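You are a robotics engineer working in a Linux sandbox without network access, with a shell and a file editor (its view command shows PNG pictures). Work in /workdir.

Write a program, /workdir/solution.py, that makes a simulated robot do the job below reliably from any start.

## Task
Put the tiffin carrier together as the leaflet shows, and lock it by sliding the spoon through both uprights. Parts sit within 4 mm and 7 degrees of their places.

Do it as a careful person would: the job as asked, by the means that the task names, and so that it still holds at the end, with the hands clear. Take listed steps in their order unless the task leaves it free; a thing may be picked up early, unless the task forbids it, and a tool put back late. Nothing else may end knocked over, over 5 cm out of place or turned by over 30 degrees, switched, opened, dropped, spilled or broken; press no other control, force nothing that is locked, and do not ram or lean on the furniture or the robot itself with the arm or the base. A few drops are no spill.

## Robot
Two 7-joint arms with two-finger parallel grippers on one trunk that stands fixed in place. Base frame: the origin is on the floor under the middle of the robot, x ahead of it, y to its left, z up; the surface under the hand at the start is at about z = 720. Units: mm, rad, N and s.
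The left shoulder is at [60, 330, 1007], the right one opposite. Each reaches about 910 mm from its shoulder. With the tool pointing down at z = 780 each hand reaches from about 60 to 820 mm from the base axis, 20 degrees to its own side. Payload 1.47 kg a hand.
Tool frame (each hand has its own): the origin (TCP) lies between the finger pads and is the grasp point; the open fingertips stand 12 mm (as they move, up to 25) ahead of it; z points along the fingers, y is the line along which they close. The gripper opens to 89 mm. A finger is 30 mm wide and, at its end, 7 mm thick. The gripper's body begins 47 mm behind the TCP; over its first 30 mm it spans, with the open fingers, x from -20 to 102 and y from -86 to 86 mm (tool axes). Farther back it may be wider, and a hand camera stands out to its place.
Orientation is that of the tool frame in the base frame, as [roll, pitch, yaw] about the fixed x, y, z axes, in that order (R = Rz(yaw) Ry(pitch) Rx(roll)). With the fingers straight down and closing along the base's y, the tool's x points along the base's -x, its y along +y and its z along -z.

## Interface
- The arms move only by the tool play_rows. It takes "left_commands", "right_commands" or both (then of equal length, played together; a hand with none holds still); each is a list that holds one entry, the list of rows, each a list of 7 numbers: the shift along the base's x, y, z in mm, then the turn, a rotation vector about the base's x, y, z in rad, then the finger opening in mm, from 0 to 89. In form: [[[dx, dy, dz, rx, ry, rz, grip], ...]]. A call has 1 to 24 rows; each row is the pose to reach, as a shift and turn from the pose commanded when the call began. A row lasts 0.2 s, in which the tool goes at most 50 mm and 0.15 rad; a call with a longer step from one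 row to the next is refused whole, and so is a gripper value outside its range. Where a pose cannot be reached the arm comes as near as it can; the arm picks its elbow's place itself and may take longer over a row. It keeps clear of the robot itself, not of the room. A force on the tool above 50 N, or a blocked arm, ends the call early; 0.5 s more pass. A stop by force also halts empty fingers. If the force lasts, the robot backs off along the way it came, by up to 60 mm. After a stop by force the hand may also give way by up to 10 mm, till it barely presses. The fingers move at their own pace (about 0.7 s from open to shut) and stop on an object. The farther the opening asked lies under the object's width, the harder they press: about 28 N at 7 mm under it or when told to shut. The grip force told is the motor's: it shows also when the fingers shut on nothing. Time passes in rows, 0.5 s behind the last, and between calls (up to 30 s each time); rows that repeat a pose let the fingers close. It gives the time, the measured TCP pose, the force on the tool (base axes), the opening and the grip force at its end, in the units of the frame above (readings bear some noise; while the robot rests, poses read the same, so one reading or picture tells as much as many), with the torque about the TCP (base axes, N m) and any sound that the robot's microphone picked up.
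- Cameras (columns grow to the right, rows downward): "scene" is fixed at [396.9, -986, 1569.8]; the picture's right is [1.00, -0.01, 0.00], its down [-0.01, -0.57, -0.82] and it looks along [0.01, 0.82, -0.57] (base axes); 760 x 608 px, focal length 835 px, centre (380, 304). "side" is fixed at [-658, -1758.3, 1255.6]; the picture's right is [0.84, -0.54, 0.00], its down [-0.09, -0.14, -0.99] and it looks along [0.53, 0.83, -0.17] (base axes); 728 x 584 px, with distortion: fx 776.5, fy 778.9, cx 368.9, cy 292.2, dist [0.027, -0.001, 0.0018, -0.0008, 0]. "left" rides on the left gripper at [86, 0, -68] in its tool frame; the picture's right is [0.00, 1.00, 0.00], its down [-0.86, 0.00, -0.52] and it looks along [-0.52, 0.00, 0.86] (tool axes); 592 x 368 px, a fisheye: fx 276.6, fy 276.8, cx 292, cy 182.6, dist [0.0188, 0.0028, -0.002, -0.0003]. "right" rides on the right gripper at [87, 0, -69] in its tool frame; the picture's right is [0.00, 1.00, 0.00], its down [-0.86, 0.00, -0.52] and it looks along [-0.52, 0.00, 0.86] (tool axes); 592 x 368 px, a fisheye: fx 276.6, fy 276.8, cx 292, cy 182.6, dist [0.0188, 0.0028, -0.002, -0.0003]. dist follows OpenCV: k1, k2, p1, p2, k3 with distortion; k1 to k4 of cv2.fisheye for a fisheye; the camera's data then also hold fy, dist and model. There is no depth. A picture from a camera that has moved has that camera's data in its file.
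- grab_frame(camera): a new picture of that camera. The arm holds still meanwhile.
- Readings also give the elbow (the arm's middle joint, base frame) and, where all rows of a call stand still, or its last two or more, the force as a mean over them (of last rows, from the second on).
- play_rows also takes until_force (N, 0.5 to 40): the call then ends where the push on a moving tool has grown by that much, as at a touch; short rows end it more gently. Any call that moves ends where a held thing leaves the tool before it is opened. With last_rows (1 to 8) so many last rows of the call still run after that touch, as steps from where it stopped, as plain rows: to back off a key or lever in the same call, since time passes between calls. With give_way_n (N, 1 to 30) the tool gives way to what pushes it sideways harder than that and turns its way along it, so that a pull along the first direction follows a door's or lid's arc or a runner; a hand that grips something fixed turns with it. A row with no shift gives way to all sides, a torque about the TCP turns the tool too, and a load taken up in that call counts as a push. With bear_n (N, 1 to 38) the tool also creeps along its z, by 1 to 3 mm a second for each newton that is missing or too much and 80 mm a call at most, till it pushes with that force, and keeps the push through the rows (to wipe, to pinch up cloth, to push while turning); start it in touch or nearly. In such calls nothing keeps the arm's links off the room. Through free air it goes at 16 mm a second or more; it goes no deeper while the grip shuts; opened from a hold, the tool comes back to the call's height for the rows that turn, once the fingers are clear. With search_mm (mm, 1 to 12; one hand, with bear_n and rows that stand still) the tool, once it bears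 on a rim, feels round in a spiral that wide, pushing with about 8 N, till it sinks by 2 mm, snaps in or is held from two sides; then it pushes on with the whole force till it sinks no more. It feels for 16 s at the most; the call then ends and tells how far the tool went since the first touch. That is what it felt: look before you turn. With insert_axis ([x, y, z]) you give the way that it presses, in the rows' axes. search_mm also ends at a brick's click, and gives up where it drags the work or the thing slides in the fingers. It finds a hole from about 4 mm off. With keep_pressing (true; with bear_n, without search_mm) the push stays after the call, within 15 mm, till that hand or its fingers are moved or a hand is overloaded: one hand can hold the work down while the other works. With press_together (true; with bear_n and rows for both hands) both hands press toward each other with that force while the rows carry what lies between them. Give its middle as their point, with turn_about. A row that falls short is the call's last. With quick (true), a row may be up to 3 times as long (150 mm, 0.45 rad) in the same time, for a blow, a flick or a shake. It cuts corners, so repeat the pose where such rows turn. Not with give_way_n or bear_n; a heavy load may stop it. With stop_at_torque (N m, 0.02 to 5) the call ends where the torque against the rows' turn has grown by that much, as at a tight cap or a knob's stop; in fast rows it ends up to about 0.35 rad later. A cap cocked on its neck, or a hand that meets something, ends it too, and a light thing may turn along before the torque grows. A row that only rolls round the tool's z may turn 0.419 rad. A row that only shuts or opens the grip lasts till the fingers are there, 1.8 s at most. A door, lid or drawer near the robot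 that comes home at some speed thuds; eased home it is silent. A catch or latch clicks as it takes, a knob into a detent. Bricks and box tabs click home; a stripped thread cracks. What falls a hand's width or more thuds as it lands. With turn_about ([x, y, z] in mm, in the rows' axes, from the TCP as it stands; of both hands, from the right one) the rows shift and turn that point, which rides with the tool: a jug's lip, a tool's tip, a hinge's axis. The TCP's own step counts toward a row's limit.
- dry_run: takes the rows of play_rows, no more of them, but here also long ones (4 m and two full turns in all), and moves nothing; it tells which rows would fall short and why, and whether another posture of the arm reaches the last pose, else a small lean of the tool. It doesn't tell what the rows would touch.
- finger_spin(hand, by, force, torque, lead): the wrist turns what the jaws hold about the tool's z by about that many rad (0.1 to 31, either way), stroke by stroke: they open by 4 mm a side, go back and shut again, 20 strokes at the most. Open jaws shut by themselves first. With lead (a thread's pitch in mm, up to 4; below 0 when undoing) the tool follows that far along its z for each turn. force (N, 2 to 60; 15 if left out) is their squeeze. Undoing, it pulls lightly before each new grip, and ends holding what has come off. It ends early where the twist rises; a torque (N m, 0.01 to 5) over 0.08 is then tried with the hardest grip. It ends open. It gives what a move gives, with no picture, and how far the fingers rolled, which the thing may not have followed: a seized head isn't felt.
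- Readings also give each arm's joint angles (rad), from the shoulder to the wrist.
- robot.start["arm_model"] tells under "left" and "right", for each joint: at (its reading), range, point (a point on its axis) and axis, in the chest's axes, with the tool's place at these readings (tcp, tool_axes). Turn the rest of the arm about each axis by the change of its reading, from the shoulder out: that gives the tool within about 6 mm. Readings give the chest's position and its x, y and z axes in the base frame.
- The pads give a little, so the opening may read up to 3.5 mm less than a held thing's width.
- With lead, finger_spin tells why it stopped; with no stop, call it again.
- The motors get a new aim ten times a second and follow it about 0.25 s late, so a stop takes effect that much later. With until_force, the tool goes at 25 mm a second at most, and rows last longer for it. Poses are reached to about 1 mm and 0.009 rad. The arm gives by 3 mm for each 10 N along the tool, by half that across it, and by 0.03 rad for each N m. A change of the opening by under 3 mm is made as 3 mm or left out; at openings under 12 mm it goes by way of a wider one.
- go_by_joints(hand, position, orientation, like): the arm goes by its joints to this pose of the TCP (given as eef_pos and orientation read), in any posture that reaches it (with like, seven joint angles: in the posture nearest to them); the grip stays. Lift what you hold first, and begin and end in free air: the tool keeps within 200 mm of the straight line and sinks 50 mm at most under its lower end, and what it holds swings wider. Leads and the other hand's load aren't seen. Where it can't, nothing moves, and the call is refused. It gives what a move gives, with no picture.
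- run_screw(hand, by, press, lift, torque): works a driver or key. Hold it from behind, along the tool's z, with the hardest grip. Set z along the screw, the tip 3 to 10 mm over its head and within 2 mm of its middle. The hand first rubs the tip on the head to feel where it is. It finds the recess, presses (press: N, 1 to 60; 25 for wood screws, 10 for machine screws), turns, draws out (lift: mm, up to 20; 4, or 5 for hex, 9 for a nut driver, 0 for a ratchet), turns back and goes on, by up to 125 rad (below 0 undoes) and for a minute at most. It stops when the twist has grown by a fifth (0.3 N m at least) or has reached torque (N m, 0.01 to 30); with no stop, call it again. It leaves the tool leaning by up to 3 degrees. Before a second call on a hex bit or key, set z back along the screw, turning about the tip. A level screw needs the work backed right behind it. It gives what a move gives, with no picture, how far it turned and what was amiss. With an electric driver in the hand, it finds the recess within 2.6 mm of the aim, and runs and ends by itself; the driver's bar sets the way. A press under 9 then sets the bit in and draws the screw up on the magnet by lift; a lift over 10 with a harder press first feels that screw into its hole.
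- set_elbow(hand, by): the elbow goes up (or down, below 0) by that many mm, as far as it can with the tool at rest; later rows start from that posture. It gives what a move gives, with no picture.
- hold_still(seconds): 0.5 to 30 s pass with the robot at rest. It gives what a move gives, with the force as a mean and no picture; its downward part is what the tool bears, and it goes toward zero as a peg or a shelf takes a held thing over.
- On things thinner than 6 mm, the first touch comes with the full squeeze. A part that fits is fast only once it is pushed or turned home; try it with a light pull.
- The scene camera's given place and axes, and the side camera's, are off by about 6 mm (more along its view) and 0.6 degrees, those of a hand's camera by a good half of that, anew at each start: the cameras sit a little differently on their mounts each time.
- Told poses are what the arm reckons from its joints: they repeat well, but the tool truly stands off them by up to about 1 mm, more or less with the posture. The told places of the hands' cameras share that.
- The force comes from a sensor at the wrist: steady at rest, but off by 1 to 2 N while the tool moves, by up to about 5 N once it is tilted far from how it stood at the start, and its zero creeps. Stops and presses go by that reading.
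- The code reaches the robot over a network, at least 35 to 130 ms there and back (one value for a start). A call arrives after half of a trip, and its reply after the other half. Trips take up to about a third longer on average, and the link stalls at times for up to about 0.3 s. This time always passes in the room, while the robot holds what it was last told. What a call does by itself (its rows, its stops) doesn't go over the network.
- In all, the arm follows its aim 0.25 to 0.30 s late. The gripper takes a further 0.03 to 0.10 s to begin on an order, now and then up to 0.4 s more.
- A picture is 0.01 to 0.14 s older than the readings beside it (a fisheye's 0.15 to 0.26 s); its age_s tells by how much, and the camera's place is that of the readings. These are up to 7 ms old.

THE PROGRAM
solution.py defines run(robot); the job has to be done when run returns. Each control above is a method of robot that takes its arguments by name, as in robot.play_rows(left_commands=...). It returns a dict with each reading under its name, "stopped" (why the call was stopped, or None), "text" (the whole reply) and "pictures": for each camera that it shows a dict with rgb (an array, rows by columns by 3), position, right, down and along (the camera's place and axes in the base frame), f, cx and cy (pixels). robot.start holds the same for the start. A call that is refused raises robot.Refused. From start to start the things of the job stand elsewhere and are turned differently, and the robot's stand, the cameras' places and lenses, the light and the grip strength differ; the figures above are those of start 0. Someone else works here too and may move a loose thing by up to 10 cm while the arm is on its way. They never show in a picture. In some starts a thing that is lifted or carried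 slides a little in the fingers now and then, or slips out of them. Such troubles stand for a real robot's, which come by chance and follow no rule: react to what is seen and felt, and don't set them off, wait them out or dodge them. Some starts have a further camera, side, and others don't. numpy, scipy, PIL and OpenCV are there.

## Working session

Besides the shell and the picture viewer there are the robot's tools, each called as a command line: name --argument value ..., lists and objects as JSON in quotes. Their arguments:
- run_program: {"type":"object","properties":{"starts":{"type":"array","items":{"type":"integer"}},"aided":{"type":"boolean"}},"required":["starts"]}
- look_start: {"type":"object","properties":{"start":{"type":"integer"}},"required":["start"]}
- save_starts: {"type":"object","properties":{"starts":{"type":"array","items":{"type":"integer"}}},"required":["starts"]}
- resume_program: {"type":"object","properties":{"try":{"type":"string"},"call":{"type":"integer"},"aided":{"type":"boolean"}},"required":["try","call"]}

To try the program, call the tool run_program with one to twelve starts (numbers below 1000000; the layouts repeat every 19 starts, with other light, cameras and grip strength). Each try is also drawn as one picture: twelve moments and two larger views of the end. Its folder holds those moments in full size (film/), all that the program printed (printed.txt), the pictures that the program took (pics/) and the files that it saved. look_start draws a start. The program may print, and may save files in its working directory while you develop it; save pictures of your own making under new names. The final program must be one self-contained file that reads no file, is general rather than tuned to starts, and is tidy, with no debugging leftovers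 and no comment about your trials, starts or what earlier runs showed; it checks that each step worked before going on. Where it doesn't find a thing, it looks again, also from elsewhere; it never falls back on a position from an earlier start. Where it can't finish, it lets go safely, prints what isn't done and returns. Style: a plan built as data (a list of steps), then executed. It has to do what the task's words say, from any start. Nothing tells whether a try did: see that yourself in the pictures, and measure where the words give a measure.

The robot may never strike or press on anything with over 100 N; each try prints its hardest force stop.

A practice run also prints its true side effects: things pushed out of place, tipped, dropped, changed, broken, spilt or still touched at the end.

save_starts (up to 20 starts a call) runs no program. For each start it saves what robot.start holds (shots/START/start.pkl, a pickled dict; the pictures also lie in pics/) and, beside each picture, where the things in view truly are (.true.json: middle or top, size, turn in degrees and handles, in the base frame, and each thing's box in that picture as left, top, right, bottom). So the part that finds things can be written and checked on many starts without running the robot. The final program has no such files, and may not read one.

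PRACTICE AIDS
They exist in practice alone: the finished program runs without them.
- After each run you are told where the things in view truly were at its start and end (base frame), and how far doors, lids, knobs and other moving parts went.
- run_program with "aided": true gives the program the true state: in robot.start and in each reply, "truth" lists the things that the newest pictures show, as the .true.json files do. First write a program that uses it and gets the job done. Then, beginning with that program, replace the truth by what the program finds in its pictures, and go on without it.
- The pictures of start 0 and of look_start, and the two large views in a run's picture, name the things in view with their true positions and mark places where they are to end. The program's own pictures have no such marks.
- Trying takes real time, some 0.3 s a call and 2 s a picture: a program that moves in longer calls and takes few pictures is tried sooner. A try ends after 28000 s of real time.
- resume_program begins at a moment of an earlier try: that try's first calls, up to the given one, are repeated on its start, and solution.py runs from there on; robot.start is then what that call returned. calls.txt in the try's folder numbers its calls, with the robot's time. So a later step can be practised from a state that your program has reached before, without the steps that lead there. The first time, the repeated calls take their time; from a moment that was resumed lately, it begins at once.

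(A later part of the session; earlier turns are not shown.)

```bash
cd /workdir && cat src/a_geometry.py src/b_vision.py
```

```text
"""Assemble a three-tier tiffin carrier and lock it with its spoon.

PLAN lists the leaflet's steps. Every part is found by fitting an edge model of
it to pictures of the hand cameras, which calibrate themselves on the fingers and
the parts. One arm works at a time. A part's pose in the fingers is measured anew
at each stage of its way, and each step is checked before the next one begins.

Units are mm, rad and N. A pose is a 4 x 4 matrix.
"""
import contextlib
import itertools
from collections import Counter
from dataclasses import dataclass, replace

import cv2
import numpy as np
from numpy.linalg import inv, norm
from scipy.spatial import Delaunay
from scipy.spatial.distance import cdist
from scipy.spatial.transform import Rotation

TABLE = 720.0                           # height of the table top
UP = np.array([0.0, 0.0, 1.0])


class Setback(Exception):
    """Something went otherwise than planned; the step may be tried again."""


class Stuck(Exception):
    """The job cannot be finished."""


# ---------------------------------------------------------------- geometry

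def cheapest(options):
    """The (cost, choice) that costs least."""
    return min(options, key=lambda option: option[0], default=(np.inf, None))


def affordable(options, count):
    """So many of the (cost, ...) that cost least, without those that are impossible."""
    return sorted((option for option in options if option[0] < np.inf), key=lambda option: option[0])[:count]


def unit(v):
    return v / (norm(v, axis=-1, keepdims=True) + 1e-12)


def wrap(angle, period=2 * np.pi):
    return (angle + period / 2) % period - period / 2


def pose(shift=(0, 0, 0), turn=(0, 0, 0)):
    T = np.eye(4)
    T[:3, :3] = Rotation.from_rotvec(turn).as_matrix()
    T[:3, 3] = shift
    return T


def level(position, yaw=0.0):
    return pose(position, (0, 0, yaw))


def pointing_down(position, yaw, lean=0.0):
    """Tool pose with the camera's side toward yaw; lean tips the fingers toward that side."""
    return level(position, yaw) @ rolled(np.pi) @ pose(turn=(0, lean, 0))


def apply(T, points):
    return points @ T[:3, :3].T + T[:3, 3]


def rotvec(R):
    return Rotation.from_matrix(R[:3, :3]).as_rotvec()


def yaw_of(T):
    return np.arctan2(T[1, 0], T[0, 0])


def tilt_of(T):
    return np.arccos(np.clip(T[2, 2], -1, 1))


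def slant_of(tool):
    """How far a tool is from pointing down."""
    return np.pi - tilt_of(tool)


def rolled(angle):
    return pose(turn=(angle, 0, 0))


def heading(position, along):
    """The pose with its x in this direction and its y level."""
    return level(position, np.arctan2(along[1], along[0])) @ pose(turn=(0, -np.arcsin(unit(along)[2]), 0))


def unrolled(T):
    return heading(T[:3, 3], T[:3, 0])


def drawn_back(tool, distance):
    return tool @ pose(-distance * UP)


def raised(T, height):
    return pose(height * UP) @ T


def at_height(T, z):
    return raised(T, z - T[2, 3])


def gap(A, B):
    return norm(A[:3, 3] - B[:3, 3])


def around(T, reach=130):
    """A region of the table: x0, x1, y0, y1."""
    return T[0, 3] - reach, T[0, 3] + reach, T[1, 3] - reach, T[1, 3] + reach


def inside(region, T):
    return region[0] < T[0, 3] < region[1] and region[2] < T[1, 3] < region[3]


def nudged(T, step):
    """T shifted by step[:3] and turned about its own origin by step[3:], in base axes."""
    out = pose(T[:3, 3] + step[:3], step[3:])
    out[:3, :3] = out[:3, :3] @ T[:3, :3]
    return out


def difference(A, B):
    """The step that nudges B onto A."""
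    return np.r_[A[:3, 3] - B[:3, 3], rotvec(A[:3, :3] @ B[:3, :3].T)]


# ---------------------------------------------------------------- edge models

class Shape:
    """A thing's edges, as sample points, and the simple solids that hide what lies behind it.

    A sample has a point, a tangent and either the normals of the two faces that meet
    there or, on a round body, the radius by which the outline stands off the point.
    Samples come in groups, each of which has to be confirmed for a fit to convince.
    """

    def __init__(self, spacing=2.0):
        self.spacing = spacing
        self.group = 0
        self.samples = np.zeros((0, 14))
        self.solids = np.zeros((0, 9))

    def add(self, points, tangents, face_a=0, face_b=0, radius=0):
        rows = np.zeros((len(points), 14))
        rows[:, 0:3], rows[:, 3:6], rows[:, 6:9], rows[:, 9:12] = points, tangents, face_a, face_b
        rows[:, 12], rows[:, 13] = radius, self.group
        self.samples = np.vstack([self.samples, rows])

    def line(self, a, b, face_a=0, face_b=0, radius=0):
        a, b = np.array(a, float), np.array(b, float)
        count = max(1, int(norm(b - a) / self.spacing - 0.3))
        self.add(np.linspace(a, b, count + 2)[1:-1], unit(b - a), face_a, face_b, radius)

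    def rod(self, a, b, radius):
        self.line(a, b, radius=radius)
        self.line(a, b, radius=-radius)

    def ring(self, radius, z, facing=1, outward=1):
        angles = np.linspace(0, 2 * np.pi, int(12 + 1.6 * radius), endpoint=False)
        out = np.column_stack([np.cos(angles), np.sin(angles), 0 * angles])
        self.add(radius * out + z * UP, np.cross(UP, out), outward * out, facing * UP)

    def plate(self, corners, low, high, axes=(0, 1, 2), skip=(), hole=False):
        """The edges of both faces of a convex polygon that is extruded from low to high."""
        basis, corners = np.eye(3)[list(axes)], np.array(corners, float)
        for i, (a, b) in enumerate(zip(corners, np.roll(corners, -1, 0))):
            if i in skip:
                continue
            side = unit(np.array([b[1] - a[1], a[0] - b[0]]))
            side *= np.sign(side @ (a - corners.mean(0))) * (-1 if hole else 1)
            for h, facing in ((low, np.sign(low - high)), (high, np.sign(high - low))):
                self.line(np.r_[a, h] @ basis, np.r_[b, h] @ basis, np.r_[side, 0] @ basis, facing * basis[2])

    def slotted(self, outer, slot, low, high, axes=(0, 1, 2), skip=(3,)):
        """A strip with a slot in it; outer and slot are (start, end, half width)."""
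        for (a, b, w), hole in ((outer, False), (slot, True)):
            self.plate([(a, -w), (b, -w), (b, w), (a, w)], low, high, axes, () if hole else skip, hole)
        basis, (a, b, w) = np.eye(3)[list(axes)], outer
        for u0, u1, v0, v1 in ((a, slot[0], -w, w), (slot[1], b, -w, w), (a, b, slot[2], w), (a, b, -w, -slot[2])):
            self.box(np.array([u0, v0, low]) @ basis, np.array([u1, v1, high]) @ basis)

    def box(self, a, b, rounded=(0, 0, 0)):
        """A solid box, or a cylinder that is round across the two axes marked in rounded."""
        self.solids = np.vstack([self.solids, np.r_[np.minimum(a, b) + 0.15, np.maximum(a, b) - 0.15, rounded]])

    def drum(self, radius, low, high):
        self.box((-radius, -radius, low), (radius, radius, high), (1, 1, 0))

    def hides(self, points, eye):
        """Which points have one of the solids between them and the eye (own frame)."""
        hidden = np.zeros(len(points), bool)
        ray = eye - points
        ray[np.abs(ray) < 1e-9] = 1e-9
        low, high, rounded = self.solids[:, 0:3], self.solids[:, 3:6], self.solids[:, 6:9]
        near = np.flatnonzero(np.less(*self.crossing(points, ray, low.min(0), high.max(0))))
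        p, d = points[near, None], ray[near, None]
        enter, leave = self.crossing(p, d, low, high)
        p, d = (p - (low + high) / 2) * 2 * rounded / (high - low), d * 2 * rounded / (high - low)
        closest = np.clip(-(p * d).sum(-1) / ((d * d).sum(-1) + 1e-12), enter, np.maximum(enter, leave))
        hidden[near] = ((enter < leave) & (norm(p + closest[..., None] * d, axis=-1) < 1)).any(1)
        return hidden

    @staticmethod
    def crossing(start, ray, low, high):
        a, b = (low - start) / ray, (high - start) / ray
        return (np.maximum(np.minimum(a, b).max(-1), 0.4 / norm(ray, axis=-1)),
                np.minimum(np.maximum(a, b).min(-1), 1))

    def outline(self, eye):
        """Points, tangents, weights and groups of the edges that the eye sees (own frame)."""
        s = self.samples
        toward = unit(eye - s[:, 0:3])
        a, b = (s[:, 6:9] * toward).sum(1), (s[:, 9:12] * toward).sum(1)
        points = s[:, 0:3] + s[:, 12:13] * unit(np.cross(s[:, 3:6], toward))
        weights = np.where((s[:, 12] != 0) | (a * b < 0), 1.0, np.where(a > 0, 0.3, 0.0))
        shown = np.flatnonzero(weights)
        if len(self.solids):
            shown = shown[~self.hides(points[shown], eye)]
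        return points[shown], s[shown, 3:6], weights[shown], s[shown, 13].astype(int)

    def clearance(self, points):
        """How far the nearest of the points is from the solids (own frame)."""
        low, high, rounded = self.solids[:, 0:3], self.solids[:, 3:6], self.solids[:, 6:9]
        off, half = np.abs(points[:, None] - (low + high) / 2), (high - low) / 2
        flat = norm(np.maximum(off - half, 0) * (1 - rounded), axis=-1)
        radial = np.maximum(norm(off * rounded, axis=-1) - (half * rounded).max(1), 0)
        return np.hypot(flat, radial).min(initial=np.inf)

    def joined(self, other, shift):
        """This shape with the other one standing in it at that place."""
        s = Shape()
        s.samples = np.vstack([self.samples, other.samples + np.r_[shift, np.zeros(11)]])
        s.solids = np.vstack([self.solids, other.solids + np.r_[shift, shift, 0, 0, 0]])
        return s

    def bulk(self, spacing=12.0):
        """Points that fill the solids, for judging clearance."""
        clouds = []
        for solid in self.solids:
            low, high, rounded = solid[0:3], solid[3:6], solid[6:9]
            axes = [np.linspace(-1, 1, 2 + int(size / spacing)) for size in high - low]
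            cloud = np.stack(np.meshgrid(*axes), -1).reshape(-1, 3)
            cloud /= 1 + rounded * (np.maximum(norm(cloud * rounded, axis=1, keepdims=True), 1) - 1)
            clouds.append((low + high) / 2 + cloud * (high - low) / 2)
        return np.vstack(clouds)


# A part's origin is the middle of its foot; x runs through its slots, or toward the spoon's bowl.
UPRIGHT_TOP, BOWL_X, SPOON_TIP_X = 198.0, 71.7, -94.0


def frame_shape():
    s = Shape()
    s.ring(45.9, 3.4)
    s.ring(45.9, 0, facing=-1)
    s.drum(45.9, 0, 3.4)
    for k in (-1, 1):
        inner, outer, w = k * 58.2, k * 60.9, 7.85
        s.group = 0
        s.plate([(k * 47, -w), (inner, -w), (inner, w), (k * 47, w)], 0, 3.4, skip=(1, 3))
        s.box((k * 40, -w, 0), (inner, w, 3.4))
        s.group = 1
        s.slotted((2, 185.9, w), (172.3, 181.7, 5.3), inner, outer, (2, 1, 0), skip=(1, 3))
        s.plate([(185.9, -w), (197.9, -2.9), (197.9, 2.9), (185.9, w)], inner, outer, (2, 1, 0), skip=(3,))
        s.box((inner, -4, 185.9), (outer, 4, 197.9))
    return s


def tin_shape(height):
    s = Shape()
    s.ring(51.9, height)
    s.ring(49.85, height, outward=-1)
    s.ring(51.9, height - 3.5, facing=-1)
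    s.ring(51.9, 6.7, facing=-1)
    s.rod((0, 0, 6), (0, 0, height - 5), 51.9)
    s.drum(51.9, 6.7, height - 0.4)
    s.group = 1
    for k in (-1, 1):
        s.slotted((k * 52, k * 66, 12.4), (k * 55.9, k * 63.2, 9.65), height - 15.6, height - 9.3)
    return s


def lid_shape():
    s = Shape()
    s.ring(52.6, 8.6)
    s.ring(52.6, 7, facing=-1)
    s.drum(52.6, 7, 8.6)
    s.group = 1
    s.ring(10.5, 25)
    s.ring(8.5, 8.6, facing=-1)
    s.rod((0, 0, 17), (0, 0, 25), 10.5)
    s.drum(10.5, 16, 25)
    s.drum(8.5, 8.6, 16)
    return s


def handle_shape():
    s = Shape()
    angles = np.arange(24) * np.pi / 12
    out = np.column_stack([0 * angles, np.cos(angles), np.sin(angles)])
    s.rod((-36, 0, 65.1), (36, 0, 65.1), 7.8)
    s.box((-36, -7.5, 57.6), (36, 7.5, 72.6), (0, 1, 1))
    for k in (-1, 1):
        s.group = 0
        around, chamfer = np.cross((1, 0, 0), out), unit(out + (k, 0, 0))
        s.add(7.8 * out + (k * 35.9, 0, 65.1), around, out, chamfer)
        s.add(6.4 * out + (k * 37.5, 0, 65.1), around, chamfer, (k, 0, 0))
        for j in (-1, 1):
            s.rod((k * 45.9, j * 11.4, 22.6), (k * 45.9, j * 11.4, 37.9), 1.9)
            s.rod((k * 45.9, j * 11.4, 37.9), (k * 37.3, j * 4.5, 57.1), 1.9)
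        s.plate([(0, -14.1), (k * 48, -14.1), (k * 48, 14.1), (0, 14.1)], 20.6, 22.6, skip=(1, 3))
        s.box((0, -14.1, 20.6), (k * 48, 14.1, 22.6))
        s.plate([(0, -19.8), (19.5, -19.8), (19.5, 19.8), (0, 19.8)], k * 36.7, k * 39.1, (2, 1, 0), skip=(3,))
        s.box((k * 36.7, -19.8, 0), (k * 39.1, 19.8, 19.5))
        s.group = 1
        s.slotted((k * 48, k * 68, 14.1), (k * 55.9, k * 63.3, 9.6), 20.6, 22.6)
    return s


def spoon_shape():
    """The origin lies on the shaft's axis."""
    s = Shape()
    s.plate([(49, -3.9), (-86, -3.9), (-86, 3.9), (49, 3.9)], -1, 1, skip=(1, 3))
    s.box((-86, -3.9, -1), (52, 3.9, 1))
    s.box((BOWL_X - 19, -12, -4), (BOWL_X + 19, 12, 0), (1, 1, 0))
    s.group = 1
    angles = np.linspace(-2.7, 2.7, 50)
    c, n = np.cos(angles), np.sin(angles)
    s.add(np.column_stack([BOWL_X + 21 * c, 14.1 * n, 1 + 0 * c]),
          unit(np.column_stack([-21 * n, 14.1 * c, 0 * c])), radius=0.01)
    s.group, s.spacing = 0, 0.7
    for k in (-1, 1):
        s.line((-86, k * 3.9, 0.6), (SPOON_TIP_X, k * 2.2, 0.6), radius=0.01)
    s.spacing = 0.4
    s.line((SPOON_TIP_X, -2, 0.6), (SPOON_TIP_X, 2, 0.6), radius=0.01)
    return s


def spoon_profile_shape():
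    """The spoon as seen edge-on; the second group is the underside of its bowl."""
    s = Shape()
    for z in (-1, 1):
        s.line((-86, 0, z), (49, 0, z), radius=0.01)
    s.line((BOWL_X - 21, 0, 1), (BOWL_X + 21, 0, 1), radius=0.01)
    s.group = 1
    angles = np.linspace(-1, 1, 30)
    c, n = np.cos(angles), np.sin(angles)
    s.add(np.column_stack([BOWL_X + 21 * n, 0 * c, 1 - 5.6 * c]), unit(np.column_stack([21 * c, 0 * c, 5.6 * n])), radius=0.01)
    return s


def spoon_rest_shape():
    """Its solids, in the frame of the spoon that lies on it."""
    s = Shape()
    s.box((-96, -16, -25.6), (50, 16, -19))
    s.box((50, -13, -25.6), (75, 13, -22))
    for x in (-72, 40):
        s.box((x, -16, -19), (x + 10, 16, -1))
    return s


def on_leaflet(x, up):
    """A point of the leaflet's board, from the middle of its lower edge; y runs to the back."""
    return np.array([x, 0.485 * up, 2 + 0.875 * up])


def leaflet_shape():
    s = Shape(8.0)
    for s.group, half_width, rows, columns in ((0, 210, (2, 302), (-210, 210)), (1, 202, (97, 185, 271), (-202, -101, 0, 101))):
        for up in rows:
            s.line(on_leaflet(-half_width, up), on_leaflet(half_width, up), radius=0.01)
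        for x in columns:
            s.line(on_leaflet(x, rows[0]), on_leaflet(x, rows[-1]), radius=0.01)
    for up in range(2, 303, 15):
        s.box(on_leaflet(-210, up) + (0, 1, -2), on_leaflet(210, up) + (0, 3, 0))
    return s


def finger_tip(opening):
    """How far the fingertips stand ahead of the TCP."""
    return np.interp(opening, (0, 20, 50, 70, 89), (23.8, 24.8, 22.8, 18.7, 12.0))


def lowest_point(tool, opening):
    """Height of the fingers' lowest corner, from this opening down to a narrow one."""
    corners = [(x, y * (opening / 2 + 7), finger_tip(20)) for x in (-15, 15) for y in (-1, 1)]
    return apply(tool, np.array(corners))[:, 2].min()


def hand_shape(opening, whole=False):
    """The gripper's solids in the tool frame; if whole, with its wrist and camera."""
    s, half, tip = Shape(), opening / 2, finger_tip(opening)
    for k in (-1, 1):
        s.box((-17, k * (half - 0.5), tip - 14), (16, k * (half + 8.5), tip))
        s.box((-17, k * (half - 0.5), tip - 48), (16, k * (half + 15), tip - 12))
        s.box((-17, k * min(half - 1, 12), -50), (17, k * (half + 24), tip - 36))
        s.box((-17, k * half, -62), (17, k * (half + 44), tip - 48))
    s.box((-26, -58, -80), (26, 58, -44))
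    if whole:
        s.box((-31, -54, -115), (31, 54, -75))
        s.box((-14, -60, -175), (14, 60, -75))
        s.drum(43, -240, -100)
        s.box((-66, -22, -130), (-30, 22, -76))
        s.box((68, -18, -100), (104, 18, -47))
        s.box((40, -12, -150), (90, 12, -80))
    return s


def open_fingers_shape():
    """Straight outlines of the fully open fingers, as the hand's own camera sees them."""
    s = Shape(1.0)
    for k in (-1, 1):
        for a, b in (((-12, 45.5, 12.23), (11, 45.5, 12.23)), ((-16.58, 45.5, 10), (-16.58, 45.5, -18)),
                     ((14.82, 52.25, 9.7), (14.82, 52.25, -0.3)), ((14.82, 48, 10.68), (14.82, 52, 10.68))):
            s.line(np.multiply(a, (1, k, 1)), np.multiply(b, (1, k, 1)), radius=1e-6)
    return s


# ---------------------------------------------------------------- pictures

class Camera:
    """A hand's fisheye camera at one pose of the tool."""

    def __init__(self, hand, tool):
        self.hand, self.tool = hand, tool
        self.own = [(hand_shape(hand.opening), tool)]           # what rides along and blocks the view
        self.load = [(hand.held.shape, tool @ hand.hold)] if hand.held else []

    @property
    def pose(self):
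        return self.tool @ self.hand.mount

    def project(self, points):
        lens, T = self.hand.lens, self.pose
        p = (points - T[:3, 3]) @ T[:3, :3]
        r = np.hypot(p[..., 0], p[..., 1]) + 1e-9
        angle = np.minimum(np.arctan2(r, p[..., 2]), 1.5)
        scale = angle * np.polyval(np.r_[lens["dist"][::-1], 1], angle * angle) / r
        return p[..., :2] * scale[..., None] * (lens["f"], lens["fy"]) + (lens["cx"], lens["cy"])

    def sees(self, points, blockers=()):
        """Which points lie in the picture, with none of the blockers (shape, pose) before them."""
        lens, pixels = self.hand.lens, self.project(points)
        seen = ((pixels > 3) & (pixels < np.subtract(lens["rgb"].shape[1::-1], 4))).all(1)
        seen &= norm(pixels - (lens["cx"], lens["cy"]), axis=1) < 1.04 * lens["f"]
        for shape, T in blockers:
            back = inv(T)
            seen[seen] = ~shape.hides(apply(back, points[seen]), apply(back, self.pose[:3, 3]))
        return seen


class View(Camera):
    """A picture, kept as brightness and two colour contrasts."""

    CHANNELS = np.array([[0.33, 0.34, 0.33], [0.9, 0, -0.9], [-0.5, 1, -0.5]])

    def __init__(self, hand, rgb):
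        super().__init__(hand, hand.tool)
        self.rgb = rgb
        pixels = rgb[10:230:4, 60:-60:4].reshape(-1, 3)
        self.table_colour = np.median(pixels[pixels.sum(1) >= np.median(pixels.sum(1))], axis=0) + 1
        contrasts = (rgb * (165 / self.table_colour.mean())) @ self.CHANNELS.T
        self.image = cv2.GaussianBlur(contrasts.astype(np.float32), (0, 0), 0.7)

    def sample(self, pixels, how=cv2.INTER_LINEAR):
        return cv2.remap(self.image, pixels.astype(np.float32), None, how, borderMode=cv2.BORDER_REPLICATE)

    def nearest_edges(self, pixels, normals, reach):
        """Offset along each normal of the likeliest edge, and its strength from 0 to 1."""
        span = np.ceil(2.5 * reach + 1.5)
        steps = np.arange(-span, span + 0.1, 0.5)
        across = pixels[:, None] + steps[:, None] * normals[:, None]
        along = (normals[:, ::-1] * (1, -1))[:, None]
        before, middle, after = (self.sample(across + k * along, cv2.INTER_CUBIC) for k in (-1.2, 0, 1.2))
        profile = (before + middle + after) / 3
        slope = norm(profile[:, 2:] - profile[:, :-2], axis=2)
        sideways = norm(after - before, axis=2)[:, 2:-2] / 2.4
        a, b, c, steps = slope[:, :-2], slope[:, 1:-1], slope[:, 2:], steps[2:-2]
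        strength = ((b >= a) & (b > c)) * b * b / (b * b + 16 + 4 * sideways * sideways)
        best = np.arange(len(pixels)), (strength * np.exp(-0.5 * (steps / reach) ** 2)).argmax(1)
        a, b, c = a[best], b[best], c[best]
        return steps[best[1]] + np.clip(0.25 * (a - c) / (a - 2 * b + c - 1e-9), -0.25, 0.25), strength[best]


class Match:
    """A shape's visible edges at one pose, each paired with an edge of the picture."""

    def __init__(self, shape, T, view, reach, blockers):
        eye = view.pose[:3, 3]
        points, tangents, weights, groups = shape.outline(apply(inv(T), eye))
        points = apply(T, points)
        seen = view.sees(points, blockers)
        self.points, self.weights, self.groups = points[seen], weights[seen], groups[seen]
        self.offsets = self.trust = self.agreement = np.zeros(0)
        self.slopes = np.zeros((0, 3))
        if not seen.any():
            return
        self.pixels = view.project(self.points)
        motion = np.stack([view.project(self.points + 0.01 * axis) - self.pixels for axis in np.eye(3)], 1) / 0.01
        along = np.einsum("nij,ni->nj", motion, tangents[seen] @ T[:3, :3].T)
        normals = unit(along[:, ::-1] * (1, -1))
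        self.weights = self.weights * np.minimum(norm(along, axis=1), 1.5) / 1.5
        self.slopes = np.einsum("nij,nj->ni", motion, normals)
        self.offsets, strength = view.nearest_edges(self.pixels, normals, reach)
        self.trust = self.weights * strength / (1 + (self.offsets / (0.7 * reach)) ** 2)
        self.agreement = self.weights * strength * np.exp(-0.5 * (self.offsets / reach) ** 2)

    def jacobian(self, centre):
        """Pixels per shift of the points and per turn about centre."""
        return np.hstack([self.slopes, np.cross(self.points - centre, self.slopes)])


@dataclass
class Fit:
    pose: np.ndarray
    shown: np.ndarray                   # by group, how much of the edges is in view
    confirmed: np.ndarray               # and how much of that the pictures confirm

    @property
    def seen(self):
        return self.shown.sum()

    @property
    def merit(self):
        """The confirmed share, ruled by the worse group; a hidden group counts as middling."""
        return 1 / np.mean((self.shown + 3) / (self.confirmed + 1.2)) if self.seen > 30 else 0.0

    @property
    def best_share(self):
        return (self.confirmed / (self.shown + 3)).max()


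def rate(shape, T, views, blockers, reach=1.0):
    matches = [Match(shape, T, view, reach, blockers(view)) for view in views]
    weights, agreement, groups = (np.concatenate([getattr(m, name) for m in matches])
                                  for name in ("weights", "agreement", "groups"))
    return Fit(T, np.bincount(groups, weights, 2), np.bincount(groups, agreement, 2))


def fit(shape, start, views, blockers, spread, reaches=(3, 2, 1.5, 1, 1, 1), expected=None):
    """Move the shape onto the pictures' edges; spread says how far it may stray from the expected pose."""
    T, prior = start, np.diag(1 / np.square(spread))
    for reach in reaches:
        H, b = prior.copy(), prior @ difference(start if expected is None else expected, T)
        for view in views:
            match = Match(shape, T, view, reach, blockers(view))
            J = match.jacobian(T[:3, 3])
            H += J.T @ (J * match.trust[:, None]) / reach ** 2
            b += J.T @ (match.trust * match.offsets) / reach ** 2
        T = nudged(T, np.linalg.solve(H, b))
    return rate(shape, T, views, blockers)


def promising(shape, poses, views, blockers, count, reach=3.0):
    return sorted(poses, key=lambda T: -rate(shape, T, views, blockers, reach).merit)[:count]


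def best_of(fits):
    return max(fits, key=lambda f: f.merit, default=Fit(None, np.zeros(2), np.zeros(2)))


def fit_loosely(shape, guesses, views, blockers, count):
    """The best fit that starts from one of the most promising guesses."""
    return best_of(fit(shape, T, views, blockers, LOOSE, (5, 3, 2, 1.5, 1, 1, 1))
                   for T in promising(shape, guesses, views, blockers, count))


def calibrate(hand, views, landmarks, reaches):
    """Correct the hand's camera mount by its open fingers and by things that stand still.

    A landmark is (shape, pose, blockers); the thing's place and yaw are left free.
    """
    fingers, free = open_fingers_shape(), [0, 1, 5]
    prior = np.diag(1 / np.square([5, 5, 8, 0.007, 0.007, 0.007]))

    def mount_jacobian(match, view):
        return -match.jacobian(view.pose[:3, 3]) @ np.kron(np.eye(2), view.pose[:3, :3])

    for reach in reaches:
        error = inv(hand.told_mount) @ hand.mount
        H, b = prior.copy(), -prior @ difference(error, np.eye(4))
        for view in views:
            match = Match(fingers, view.tool, view, reach, ())
            J, trust = mount_jacobian(match, view), match.trust / len(views) / reach ** 2
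            H += J.T @ (J * trust[:, None])
            b += J.T @ (trust * match.offsets)
        for shape, T, blockers in landmarks:
            T = fit(shape, T, views, blockers, ON_TABLE, (2, reach)).pose
            joint_H, joint_b = np.diag([0] * 6 + [0.01, 0.01, 10]), np.zeros(9)
            for view in views:
                match = Match(shape, T, view, reach, blockers(view))
                J = np.hstack([mount_jacobian(match, view), match.jacobian(T[:3, 3])[:, free]])
                joint_H += 0.1 * J.T @ (J * match.trust[:, None])
                joint_b += 0.1 * J.T @ (match.trust * match.offsets)
            coupling = joint_H[:6, 6:] @ inv(joint_H[6:, 6:])
            H += joint_H[:6, :6] - coupling @ joint_H[6:, :6]
            b += joint_b[:6] - coupling @ joint_b[6:]
        step = np.linalg.solve(H, b)
        hand.mount = hand.mount @ pose(step[:3], step[3:])


ON_TABLE = (8, 8, 0.02, 1e-4, 1e-4, 0.15)           # spreads for fit
PERCHED = (6, 6, 1, 0.03, 0.03, 0.05)
SHIFTED = (3, 3, 3, 0.001, 0.001, 0.001)
SNUG = (0.3, 0.3, 0.3, 0.006, 0.006, 0.006)
SLID = (1.2, 1.2, 1.2, 0.03, 0.03, 0.03)
LOOSE = (6, 6, 6, 0.12, 0.12, 0.15)
GRID, DIRECTIONS = 2.0, 12                          # cell size and edge directions of a search


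def edge_maps(views, xs, ys, z):
    """For each edge direction, how much the views agree on an edge at each cell of a level plane."""
    cells = np.stack([*np.meshgrid(xs, ys), np.full((len(ys), len(xs)), z)], -1)
    total, count = np.zeros((DIRECTIONS, len(ys), len(xs)), np.float32), 0.5
    for view in views:
        coarse = cells[::4, ::4]
        rays = view.pose[:3, 3] - coarse
        usable = view.sees(coarse.reshape(-1, 3), view.own + view.load).reshape(coarse.shape[:2])
        usable = (usable * np.clip(4 * (unit(rays)[..., 2] - 0.4), 0, 1)).astype(np.float32)
        usable = cv2.resize(cv2.erode(usable, np.ones((3, 3))), cells.shape[1::-1])
        flat = view.sample(view.project(cells))
        gx, gy = (cv2.Sobel(flat, cv2.CV_32F, i, 1 - i, scale=0.125) for i in (1, 0))
        xx, yy, xy = (gx * gx).sum(2), (gy * gy).sum(2), (gx * gy).sum(2)
        facing = np.arctan2(2 * xy, xx - yy) / 2
        strength = (xx + yy) / (xx + yy + 25)
        for k in range(DIRECTIONS):
            edge = cv2.dilate(strength * np.cos(facing - k * np.pi / DIRECTIONS) ** 12, np.ones((2, 2)))
            total[k] += usable * (cv2.GaussianBlur(edge, (0, 0), 0.7) - cv2.blur(edge, (13, 13)))
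        count = count + usable
    return total / count


def plan_peaks(plan, yaws, views, region, count):
    """The level poses on the table, within region, at which the plan's edges show best in the views.

    plan lists groups (height above the table, marks), which all have to show. A mark is x, y and
    the angle of the edge's normal.
    """
    margin = int(max(norm(marks[:, :2], axis=1).max() for _, marks in plan) / GRID) + 2
    xs = np.arange(region[0] - margin * GRID, region[1] + margin * GRID, GRID)
    ys = np.arange(region[2] - margin * GRID, region[3] + margin * GRID, GRID)
    maps = {height: edge_maps(views, xs, ys, TABLE + height) for height in dict(plan)}
    rows, columns = len(ys) - 2 * margin, len(xs) - 2 * margin
    best, best_yaw = np.full((rows, columns), -np.inf, np.float32), np.zeros((rows, columns))
    for yaw in yaws:
        total = 1
        for height, marks in plan:
            cells = np.rint(marks[:, :2] @ level((0, 0, 0), yaw)[:2, :2].T / GRID).astype(int) + margin
            bins = np.rint((marks[:, 2] + yaw) * DIRECTIONS / np.pi).astype(int) % DIRECTIONS
            shown = sum(maps[height][k, j:j + rows, i:i + columns] for (i, j), k in zip(cells, bins))
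            total = total * np.maximum(shown / len(marks) + 0.01, 0)
        best_yaw[total > best] = yaw
        best = np.maximum(best, total)
    peaks = []
    for _ in range(count):
        j, i = np.unravel_index(best.argmax(), best.shape)
        peaks.append(level((xs[i + margin] - GRID / 2, ys[j + margin] - GRID / 2, TABLE), best_yaw[j, i]))
        best[max(j - 7, 0):j + 8, max(i - 7, 0):i + 8] = -np.inf
    return peaks


TINTS = {"steel": (-0.04, -0.10), "green": (-0.17, -0.05), "yellow": (0.08, 0.16), "red": (0.22, -0.02)}


def colour_at(points, views):
    """The tint, as log ratios red/green and green/blue against the table, that most of the points show."""
    shades = []
    for view in views:
        pixels = np.rint(view.project(points[view.sees(points, view.own + view.load)])).astype(int)
        shades.append(-np.diff(np.log((view.rgb[pixels[:, 1], pixels[:, 0]] + 4.0) / view.table_colour)))
    shades = np.vstack(shades) - TINTS["steel"]
    votes = {name: np.sum((unit(shades) @ unit(np.subtract(tint, TINTS["steel"])) > 0.9)
                          & (norm(shades, axis=1) > 0.09)) for name, tint in TINTS.items()}
    name = max(votes, key=votes.get)
    return name if votes[name] > 0.2 * len(shades) else "steel"
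```

```bash
cd /workdir && cat src/c_parts.py src/d_hand.py
```

```text
# ---------------------------------------------------------------- the parts

def oval(a, b=None, centre=0.0):
    b = b or a
    angles = np.linspace(0, 2 * np.pi, int(8 + a), endpoint=False)
    c, s = np.cos(angles), np.sin(angles)
    return np.column_stack([centre + a * c, b * s, np.arctan2(a * s, b * c)])


def sides(start, end, half_width, y=0.0):
    return np.array([(x, y + k * half_width, np.pi / 2) for x in np.arange(start + 2, end, 6.0) for k in (-1, 1)])


def ends(half_length, start, end):
    return np.array([(k * half_length, y, 0) for y in np.arange(start + 1, end, 3.0) for k in (-1, 1)])


@dataclass
class Lie:
    """A way in which a part rests on the table."""
    plan: list                          # the level edges that it shows, see plan_peaks
    yaws: tuple = (0.0,)                # at which that plan is tried
    height: float = 0.0                 # of the part's origin
    roll: float = 0.0

    def at(self, T):
        """The part's pose over T, a level pose on the table."""
        return raised(T, self.height) @ rolled(self.roll)


@dataclass(eq=False)
class Grasp:
    """Tool poses in a part's frame."""
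    closing: np.ndarray                 # as the fingers close
    carrying: np.ndarray                # once the part has settled between the pads
    cost: float
    opening: float                      # of the fingers on their way to it
    width: tuple                        # range of the opening when the part is held
    deeper: float = 0.0                 # how much deeper the fingers go, unless they touch the table before


def pinches(fingertips, opening, width, leans, tips=(0,)):
    """Grasps with the fingertips at this point. Leaning and tipping buy reach; the first lean is the best."""
    grasps = []
    for lean, tip in itertools.product(leans, tips):
        tool = drawn_back(pointing_down(np.add(fingertips, 15 * abs(np.sin(lean)) * UP), 0, lean), 24)
        tipped = drawn_back(drawn_back(tool, -12) @ rolled(tip), 12)
        grasps.append(Grasp(tipped, tool, 12 * abs(lean - leans[0]) + 70 * tip ** 2, opening, width))
    return grasps


def pickup(fingertips, cost, *how):
    """A grasp for a fallen part, with the fingertips at this pose."""
    return Grasp(drawn_back(fingertips, 24), drawn_back(fingertips, 24), 30 + cost, *how)


def presses(points, roll=0.0):
    """Ways to set the shut fingers on these points of a fallen part, which lies with this roll."""
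    tips = [pose(point) @ rolled(-roll) @ pointing_down((0, 0, 0), yaw) @ rolled(tip) @ pose((0, -7 * np.sign(tip), 0))
            for point in points for yaw in np.arange(8) * np.pi / 4 for tip in (0, -0.6, 0.6)]
    return [pickup(T, 25 + 8 * slant_of(rolled(roll) @ T), 0, None, 8) for T in tips]


@dataclass(eq=False)
class Part:
    name: str
    shape: Shape
    lies: list = ()                     # the first is how it is laid out
    round_plan: bool = False            # whether their level edges look the same at any yaw
    period: float = 2 * np.pi           # the turn after which the part looks the same; 0 for any turn
    grasps: list = ()
    pickups: list = ()
    presses: list = ()
    colour: str = None
    colour_points: np.ndarray = None
    profile: Shape = None               # of a flat part, which looks the same from above and below
    pose: np.ndarray = None             # where it was last seen
    fallen: bool = False                # whether it may have turned over
    face_up: bool = False               # whether a flat part has been seen to lie right side up on the table

    def __post_init__(self):
        self.bulk = self.shape.bulk()

    def lies_flat(self):
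        return any(abs(self.pose[2, 3] - TABLE - lie.height) < 1.5 and abs(tilt_of(self.pose) - lie.roll) < 0.01
                   for lie in self.lies)

    def twins(self, T):
        """All poses at which the part would look as it does at T."""
        turns = np.arange(0, 2 * np.pi - 1e-6, self.period or np.pi / 6)
        return [T @ level((0, 0, 0), turn) for turn in turns]

    def lowest(self, T):
        return apply(T, self.bulk)[:, 2].min()

    def shift(self, A, B):
        """How far its points move at most between two poses."""
        return norm(apply(A, self.bulk) - apply(B, self.bulk), axis=1).max()


LEANS = (0, -0.2, 0.2, -0.35, 0.35)
HALF_TURN, FULL_TURN = np.arange(0, np.pi, 0.04), np.arange(0, 2 * np.pi, 0.04)


def make_tin(name, height, colour):
    rim = oval(50.5)
    wall = np.array([(x, y, height - depth) for x, y in rim[:, :2] for depth in (20, 28)])
    grasps = []
    for y in (-51, 51):
        grasps += pinches((0, y, max(height - 34, 12)), 36, (1.5, 12), LEANS, (0, -0.3, 0.3))
        grasps += pinches((0, y, height - 24), 36, (1.5, 12), LEANS[:1], (-0.55, 0.55, -0.75, 0.75))
    return Part(name, tin_shape(height), [Lie([(height, rim)])], True, np.pi, grasps, colour=colour, colour_points=wall)


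def make_handle():
    upright = Lie([(22, sides(-68, 68, 14)), (22, ends(68, -14, 14)), (65, sides(-38, 38, 8))], HALF_TURN)
    on_side = Lie([(8, sides(-38, 38, 8, -63)), (32, sides(-68, 68, 1, -24.4)), (41, ends(38, -24, -5))],
                  FULL_TURN, 24.05, 1.823)
    by_plate = [pickup(pose((70, -k * 9, 21.6)) @ rolled(k * np.pi / 2), 0, 32, (0.3, 5)) for k in (-1, 1)]
    by_foot = [pickup(level((38, -k * 9, -1)) @ rolled(k * np.pi / 2) @ level((0, 0, 0), -k * np.pi / 2), 1, 32, (0.3, 5))
               for k in (-1, 1)]
    return Part("handle", handle_shape(), [upright, on_side], False, np.pi,
                pinches((0, 0, 40), 44, (11, 19), LEANS), by_plate + by_foot, presses([(0, 7.5, 63.2)], on_side.roll))


def make_spoon():
    outline = [sides(SPOON_TIP_X, 50, 4), oval(21, 14, BOWL_X)]
    lies = [Lie([(height + 1, marks) for marks in outline], FULL_TURN, height) for height in (25.6, 2.5)]
    by_bowl = pinches((BOWL_X + 2, 0, -20), 46, (22, 31), (-0.15, -0.28, -0.42, 0))
    by_shaft = [pickup(pointing_down((x, 0, 1), yaw), cost + np.pi - yaw, 24, (4, 10), 14)
                for x, cost in ((-70, 5), (-50, 2), (-30, 0), (-10, 9), (10, 10), (30, 11)) for yaw in (0, np.pi)]
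    return Part("spoon", spoon_shape(), lies, grasps=by_bowl, pickups=by_shaft,
                presses=presses([(x, 0, 1) for x in (BOWL_X, 0, -78)]), profile=spoon_profile_shape())


def make_leaflet():
    """It faces the robot."""
    lines = [(on_leaflet(start, up), end)
             for start, end, up in ((-202, 202, 97), (-202, 202, 185), (64, 113, 41), (64, 113, 51))]
    plan = [(z, sides(start, end, 0, y)[::2]) for (start, y, z), end in lines]
    return Part("leaflet", leaflet_shape(), [Lie(plan, np.arange(-0.4, 0.4, 0.02) - np.pi / 2)])


def make_parts():
    parts = [
        Part("frame", frame_shape(), [Lie([(3, oval(46))])], True, np.pi),
        make_tin("deep tin", 62, "green"),
        make_tin("medium tin", 52, "yellow"),
        make_tin("shallow tin", 42, "red"),
        Part("lid", lid_shape(), [Lie([(8, oval(52.6)), (22, oval(10.5))])], True, 0,
             pinches((0, 0, 10.5), 46, (16, 25), LEANS)),
        make_handle(),
        make_spoon(),
    ]
    return {part.name: part for part in parts}


def sightings(lie, views, region, count):
    """Poses in the region at which a part may be lying in this way."""
    return [lie.at(T) for T in plan_peaks(lie.plan, lie.yaws, views, region, count)]


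def search_lying(part, lie, views, blockers, region):
    peaks = sightings(lie, views, region, 5)
    peaks = [T for T in peaks if not part.colour or colour_at(apply(T, part.colour_points), views) == part.colour]
    if part.round_plan and part.period:
        peaks = [best_yaw(part.shape, T, views, blockers) for T in peaks[:3]]
    return best_of(fit(part.shape, T, views, blockers, ON_TABLE) for T in promising(part.shape, peaks, views, blockers, 3, 2))


def best_yaw(shape, T, views, blockers):
    nearest = sorted((view for view in views if view.sees(T[None, :3, 3])[0]), key=lambda view: gap(view.pose, T))
    turns = [T @ level((0, 0, 0), yaw) for yaw in np.arange(0, np.pi, 0.06)]
    return promising(shape, turns, nearest[:3] or views, blockers, 1, 2)[0]


def search_leaning(part, views, blockers, region):
    """Fit a long part that lies with one end or both on something.

    In a single view it looks much as if it lay on the table; the other views tell how high its ends are.
    """
    lie, guesses = part.lies[-1], []
    for view in views:
        eye = view.pose[:3, 3]
        for T in promising(part.shape, sightings(lie, [view], region, 4), [view], blockers, 2):
            tips = apply(T, np.array([(70, 0, 0), (-70, 0, 0)]))
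            for lifts in itertools.product((0, 8, 17, 27, 42, 60, 80), repeat=2):
                head, tail = tips + (eye - tips) * np.array(lifts)[:, None] / (eye[2] - T[2, 3])
                guesses.append(heading(head, head - tail) @ pose((-70, 0, 0)) @ rolled(lie.roll))
    return fit_loosely(part.shape, guesses, views, blockers, 6)


# ---------------------------------------------------------------- the hands

LONGEST_REACH = 648.0                   # from the shoulder to the wrist
FOREARM_RADIUS = 48.0
RESTING_POSTURE = [-0.7, -0.5, 0.0, 2.25, 0.0, 1.4, -2.1]


def robot_front(points):
    """The x ahead of which these points of a load are clear of the trunk and, higher up, of the upper arms."""
    return 185 + np.interp(np.abs(points[:, 1]), (170, 260), (0, 70)) * np.interp(points[:, 2], (870, 940), (0, 1))


class Hand:
    """One arm: its readings, its camera's mount, its load and its moves."""

    def __init__(self, robot, name):
        self.robot, self.name = robot, name
        self.side = 1 if name == "left" else -1
        self.shoulder = np.add(robot.start["chest position"], robot.start["arm_model"][name]["point"][0])
        self.read(robot.start)
        self.aim, self.grip = self.tool, self.opening       # as last commanded
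        self.held, self.hold = None, None                   # the load and its pose in the tool frame
        self.grasp = None                                   # the one in use
        self.cramped = False                                # whether a joint has come to its end
        self.lens = robot.start["pictures"][name]
        axes = np.column_stack([self.lens[axis] for axis in ("right", "down", "along")])
        self.told_mount = self.mount = inv(self.tool) @ pose(self.lens["position"], rotvec(axes))
        self.rest = pointing_down((300, self.side * 540 + 20, 1060), -self.side * 1.4)

    def read(self, reply):
        turn = Rotation.from_euler("xyz", reply[self.name + "_orientation"]).as_rotvec()
        self.tool = pose(reply[self.name + "_eef_pos"], turn)
        self.opening = reply[self.name + "_grip_width"]
        self.roll = self.side * reply[self.name + "_joint angles"][6]

    @property
    def load(self):
        """The pose of what is held."""
        return self.tool @ self.hold

    @property
    def parked(self):
        return gap(self.aim, self.rest) < 20

    def picture(self):
        return View(self, self.robot.grab_frame(camera=self.name)["pictures"][self.name]["rgb"])

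    def bearing(self, T):
        return np.arctan2(*(T[:2, 3] - self.shoulder[:2])[::-1])

    def over(self, T, roll):
        """The tool pointing down at T, with the wrist rolled that far from its middle."""
        return pointing_down(T[:3, 3], self.bearing(T) + roll)

    def wrist(self, T):
        back = T[:3, 3] - 247 * T[:3, 2]
        out = back - self.shoulder
        return back - 76 * unit(out - (out @ T[:3, 2]) * T[:3, 2])

    def forearm(self, T):
        """Points of the forearm's axis next to the wrist, as low as they can be."""
        wrist = self.wrist(T)
        return wrist + np.outer((0, 50, 100), unit(self.shoulder - wrist))

    def strain(self, T):
        """How awkward a tool pose is for this arm; infinite if out of reach. An empty hand plans with a margin."""
        reach = norm(self.wrist(T) - self.shoulder)
        if not 135 < reach < LONGEST_REACH - (0 if self.held else 2.5):
            return np.inf
        roll = abs(wrap(yaw_of(T) - self.bearing(T)))
        return (max(reach - 590, 0) / 30) ** 2 + (max(230 - reach, 0) / 40) ** 2 + (max(roll - 2.3, 0) / 0.4) ** 2

    def footprint(self, tools):
        """Points of the floor plan that the arm passes over at these tool poses."""
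        joints = [(self.shoulder, self.wrist(T), T[:3, 3]) for T in tools]
        return np.vstack([np.linspace(a, b, 10)[:, :2] for chain in joints for a, b in zip(chain, chain[1:])])

    def route(self, waypoints, step, turn_step):
        """Tool poses along straight lines through the waypoints; the wrist rolls the way that is free."""
        here, roll, poses = self.aim, self.roll, []
        for there in waypoints:
            yaws = np.array([yaw_of(here), yaw_of(there)])
            tilts = [rotvec(inv(pointing_down((0, 0, 0), yaw)) @ T) for yaw, T in zip(yaws, (here, there))]
            roll += wrap(yaws[0] - self.bearing(here) - roll)
            new_roll = roll + wrap(yaws[1] - self.bearing(there) - roll)
            if abs(new_roll) > np.pi and abs(wrap(yaws[1] - yaws[0])) + gap(here, there) / 300 > 0.6:
                new_roll = wrap(new_roll)
            turn = new_roll + self.bearing(there) - roll - self.bearing(here)
            count = int(max(1, np.ceil(gap(here, there) / step),
                            np.ceil((abs(turn) + norm(tilts[1] - tilts[0])) / turn_step)))
            for share in np.arange(1, count + 1) / count:
                position = here[:3, 3] + share * (there[:3, 3] - here[:3, 3])
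                tilt = tilts[0] + share * (tilts[1] - tilts[0])
                poses.append(pointing_down(position, yaws[0] + share * turn) @ pose(turn=tilt))
            here, roll = there, new_roll
        return poses

    def commands(self, poses):
        rows, turn = [], np.zeros(3)
        for T in poses:
            step = difference(T, self.aim)
            turn = min(step[3:], step[3:] - 2 * np.pi * unit(step[3:]), key=lambda option: norm(option - turn))
            rows.append([float(value) for value in (*step[:3], *turn, self.grip)])
        return {self.name + "_commands": [rows]}

    def can_follow(self, waypoints):
        try:
            reply = self.robot.dry_run(**self.commands(self.route(waypoints, 2000, 1.5)[:24]))
        except self.robot.Refused:
            return False
        self.cramped |= "at its end" in reply["text"]
        return "would fall short" not in reply["text"]

    def play(self, poses, **options):
        """Play up to 24 rows. True if they ran to their end, False after a touch."""
        try:
            reply = self.robot.play_rows(**self.commands(poses), **options)
        except self.robot.Refused as reason:
            raise Setback(f"the {self.name} arm has refused a move ({reason})")
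        self.read(reply)
        stop = reply["stopped"] or ""
        short = "out of reach" in reply["text"]
        self.cramped |= short and "at its end" in reply["text"]
        if stop or short:
            self.aim = self.tool
        else:                           # take up any drift beyond the motors' own coarseness
            error, coarseness = difference(self.tool, poses[-1]), np.repeat([0.6, 0.005], 3)
            self.aim = nudged(poses[-1], error - np.clip(error, -coarseness, coarseness))
        if self.held and ("left the tool" in stop or self.opening < self.grasp.width[0]):
            part, self.held = self.held, None
            part.pose, part.fallen = part.lies[0].at(level((*self.load[:2, 3], TABLE), yaw_of(self.load))), True
            raise Setback(f"the {part.name} has left the fingers")
        if short or (stop and "as was asked" not in stop):
            raise Setback(f"the {self.name} arm did not get there ({stop or 'out of reach'})")
        return not stop

    def follow(self, poses, touch=None):
        """Play these rows and come to rest. With touch (N), False if something was in the way."""
        poses, options = poses + poses[-1:] * 3, {"until_force": touch} if touch else {}
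        return all(self.play(poses[i:i + 22], **options) for i in range(0, len(poses), 22))

    def go(self, T, step=None, touch=None):
        step = step or (5 if touch else 25)
        return self.follow(self.route([T], step, min(step / 150, 0.11)), touch)

    def feel_to(self, T, step=None, touch=6.0):
        """Move where the way should be free, stopping at the first touch."""
        if not self.go(T, step=step, touch=touch):
            raise Setback(f"something is in the {self.name} hand's way")

    def aloft(self, T):
        """T at a height where the hand and its load clear everything on the table."""
        hanging = T[2, 3] - self.held.lowest(T @ self.hold) if self.held else 0
        return self.within_reach(at_height(T, max(T[2, 3], TABLE + max(294, UPRIGHT_TOP + 34 + hanging))))

    def within_reach(self, T):
        """T, drawn toward the shoulder if it is too far out, or pushed ahead if the load is too near the robot."""
        inward = np.r_[unit(self.shoulder[:2] - T[:2, 3]), 0]
        while norm(self.wrist(T) - self.shoulder) > LONGEST_REACH - 2 and norm(self.shoulder[:2] - T[:2, 3]) > 300:
            T = pose(2 * inward) @ T
        load = apply(T @ self.hold, self.held.bulk) if self.held else np.zeros((0, 3))
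        return pose(((robot_front(load) - load[:, 0]).max(initial=0), 0, 0)) @ T

    def travel(self, T):
        """Go up and across to above T."""
        pace = (35, 0.11) if self.held else (42, 0.14)
        rows = [self.within_reach(row) for row in self.route([self.aloft(self.aim), self.aloft(T)], *pace)]
        self.follow(self.route(rows, 48, 0.145))

        self.grip = opening
        self.play([self.aim] * 2)

    def take(self, part, T):
        """Close the fingers on the part, which is at T."""
        grasp = self.grasp
        self.set_grip(0)
        if not grasp.width[0] < self.opening < grasp.width[1]:
            raise Setback(f"the {self.name} fingers have not closed on the {part.name}")
        self.held, self.hold = part, inv(grasp.carrying) @ grasp.closing @ inv(self.tool) @ T

    def release(self):
        self.held = None
        if self.grasp and self.grip < self.grasp.opening:
            self.set_grip(self.grasp.opening)

    def force(self):
        return np.array(self.robot.hold_still(seconds=0.5)[self.name + "_wrist_force"])

    def park(self):
        if not self.parked:
            self.travel(self.rest)

    def unwind(self):
        """Go to rest and take up the posture that leaves all joints room."""
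        self.cramped = False
        self.park()
        angles = Rotation.from_matrix(self.aim[:3, :3]).as_euler("xyz")
        with contextlib.suppress(self.robot.Refused):
            self.read(self.robot.go_by_joints(hand=self.name, position=self.aim[:3, 3].tolist(),
                                              orientation=angles.tolist(), like=RESTING_POSTURE))
            self.aim = self.tool
```

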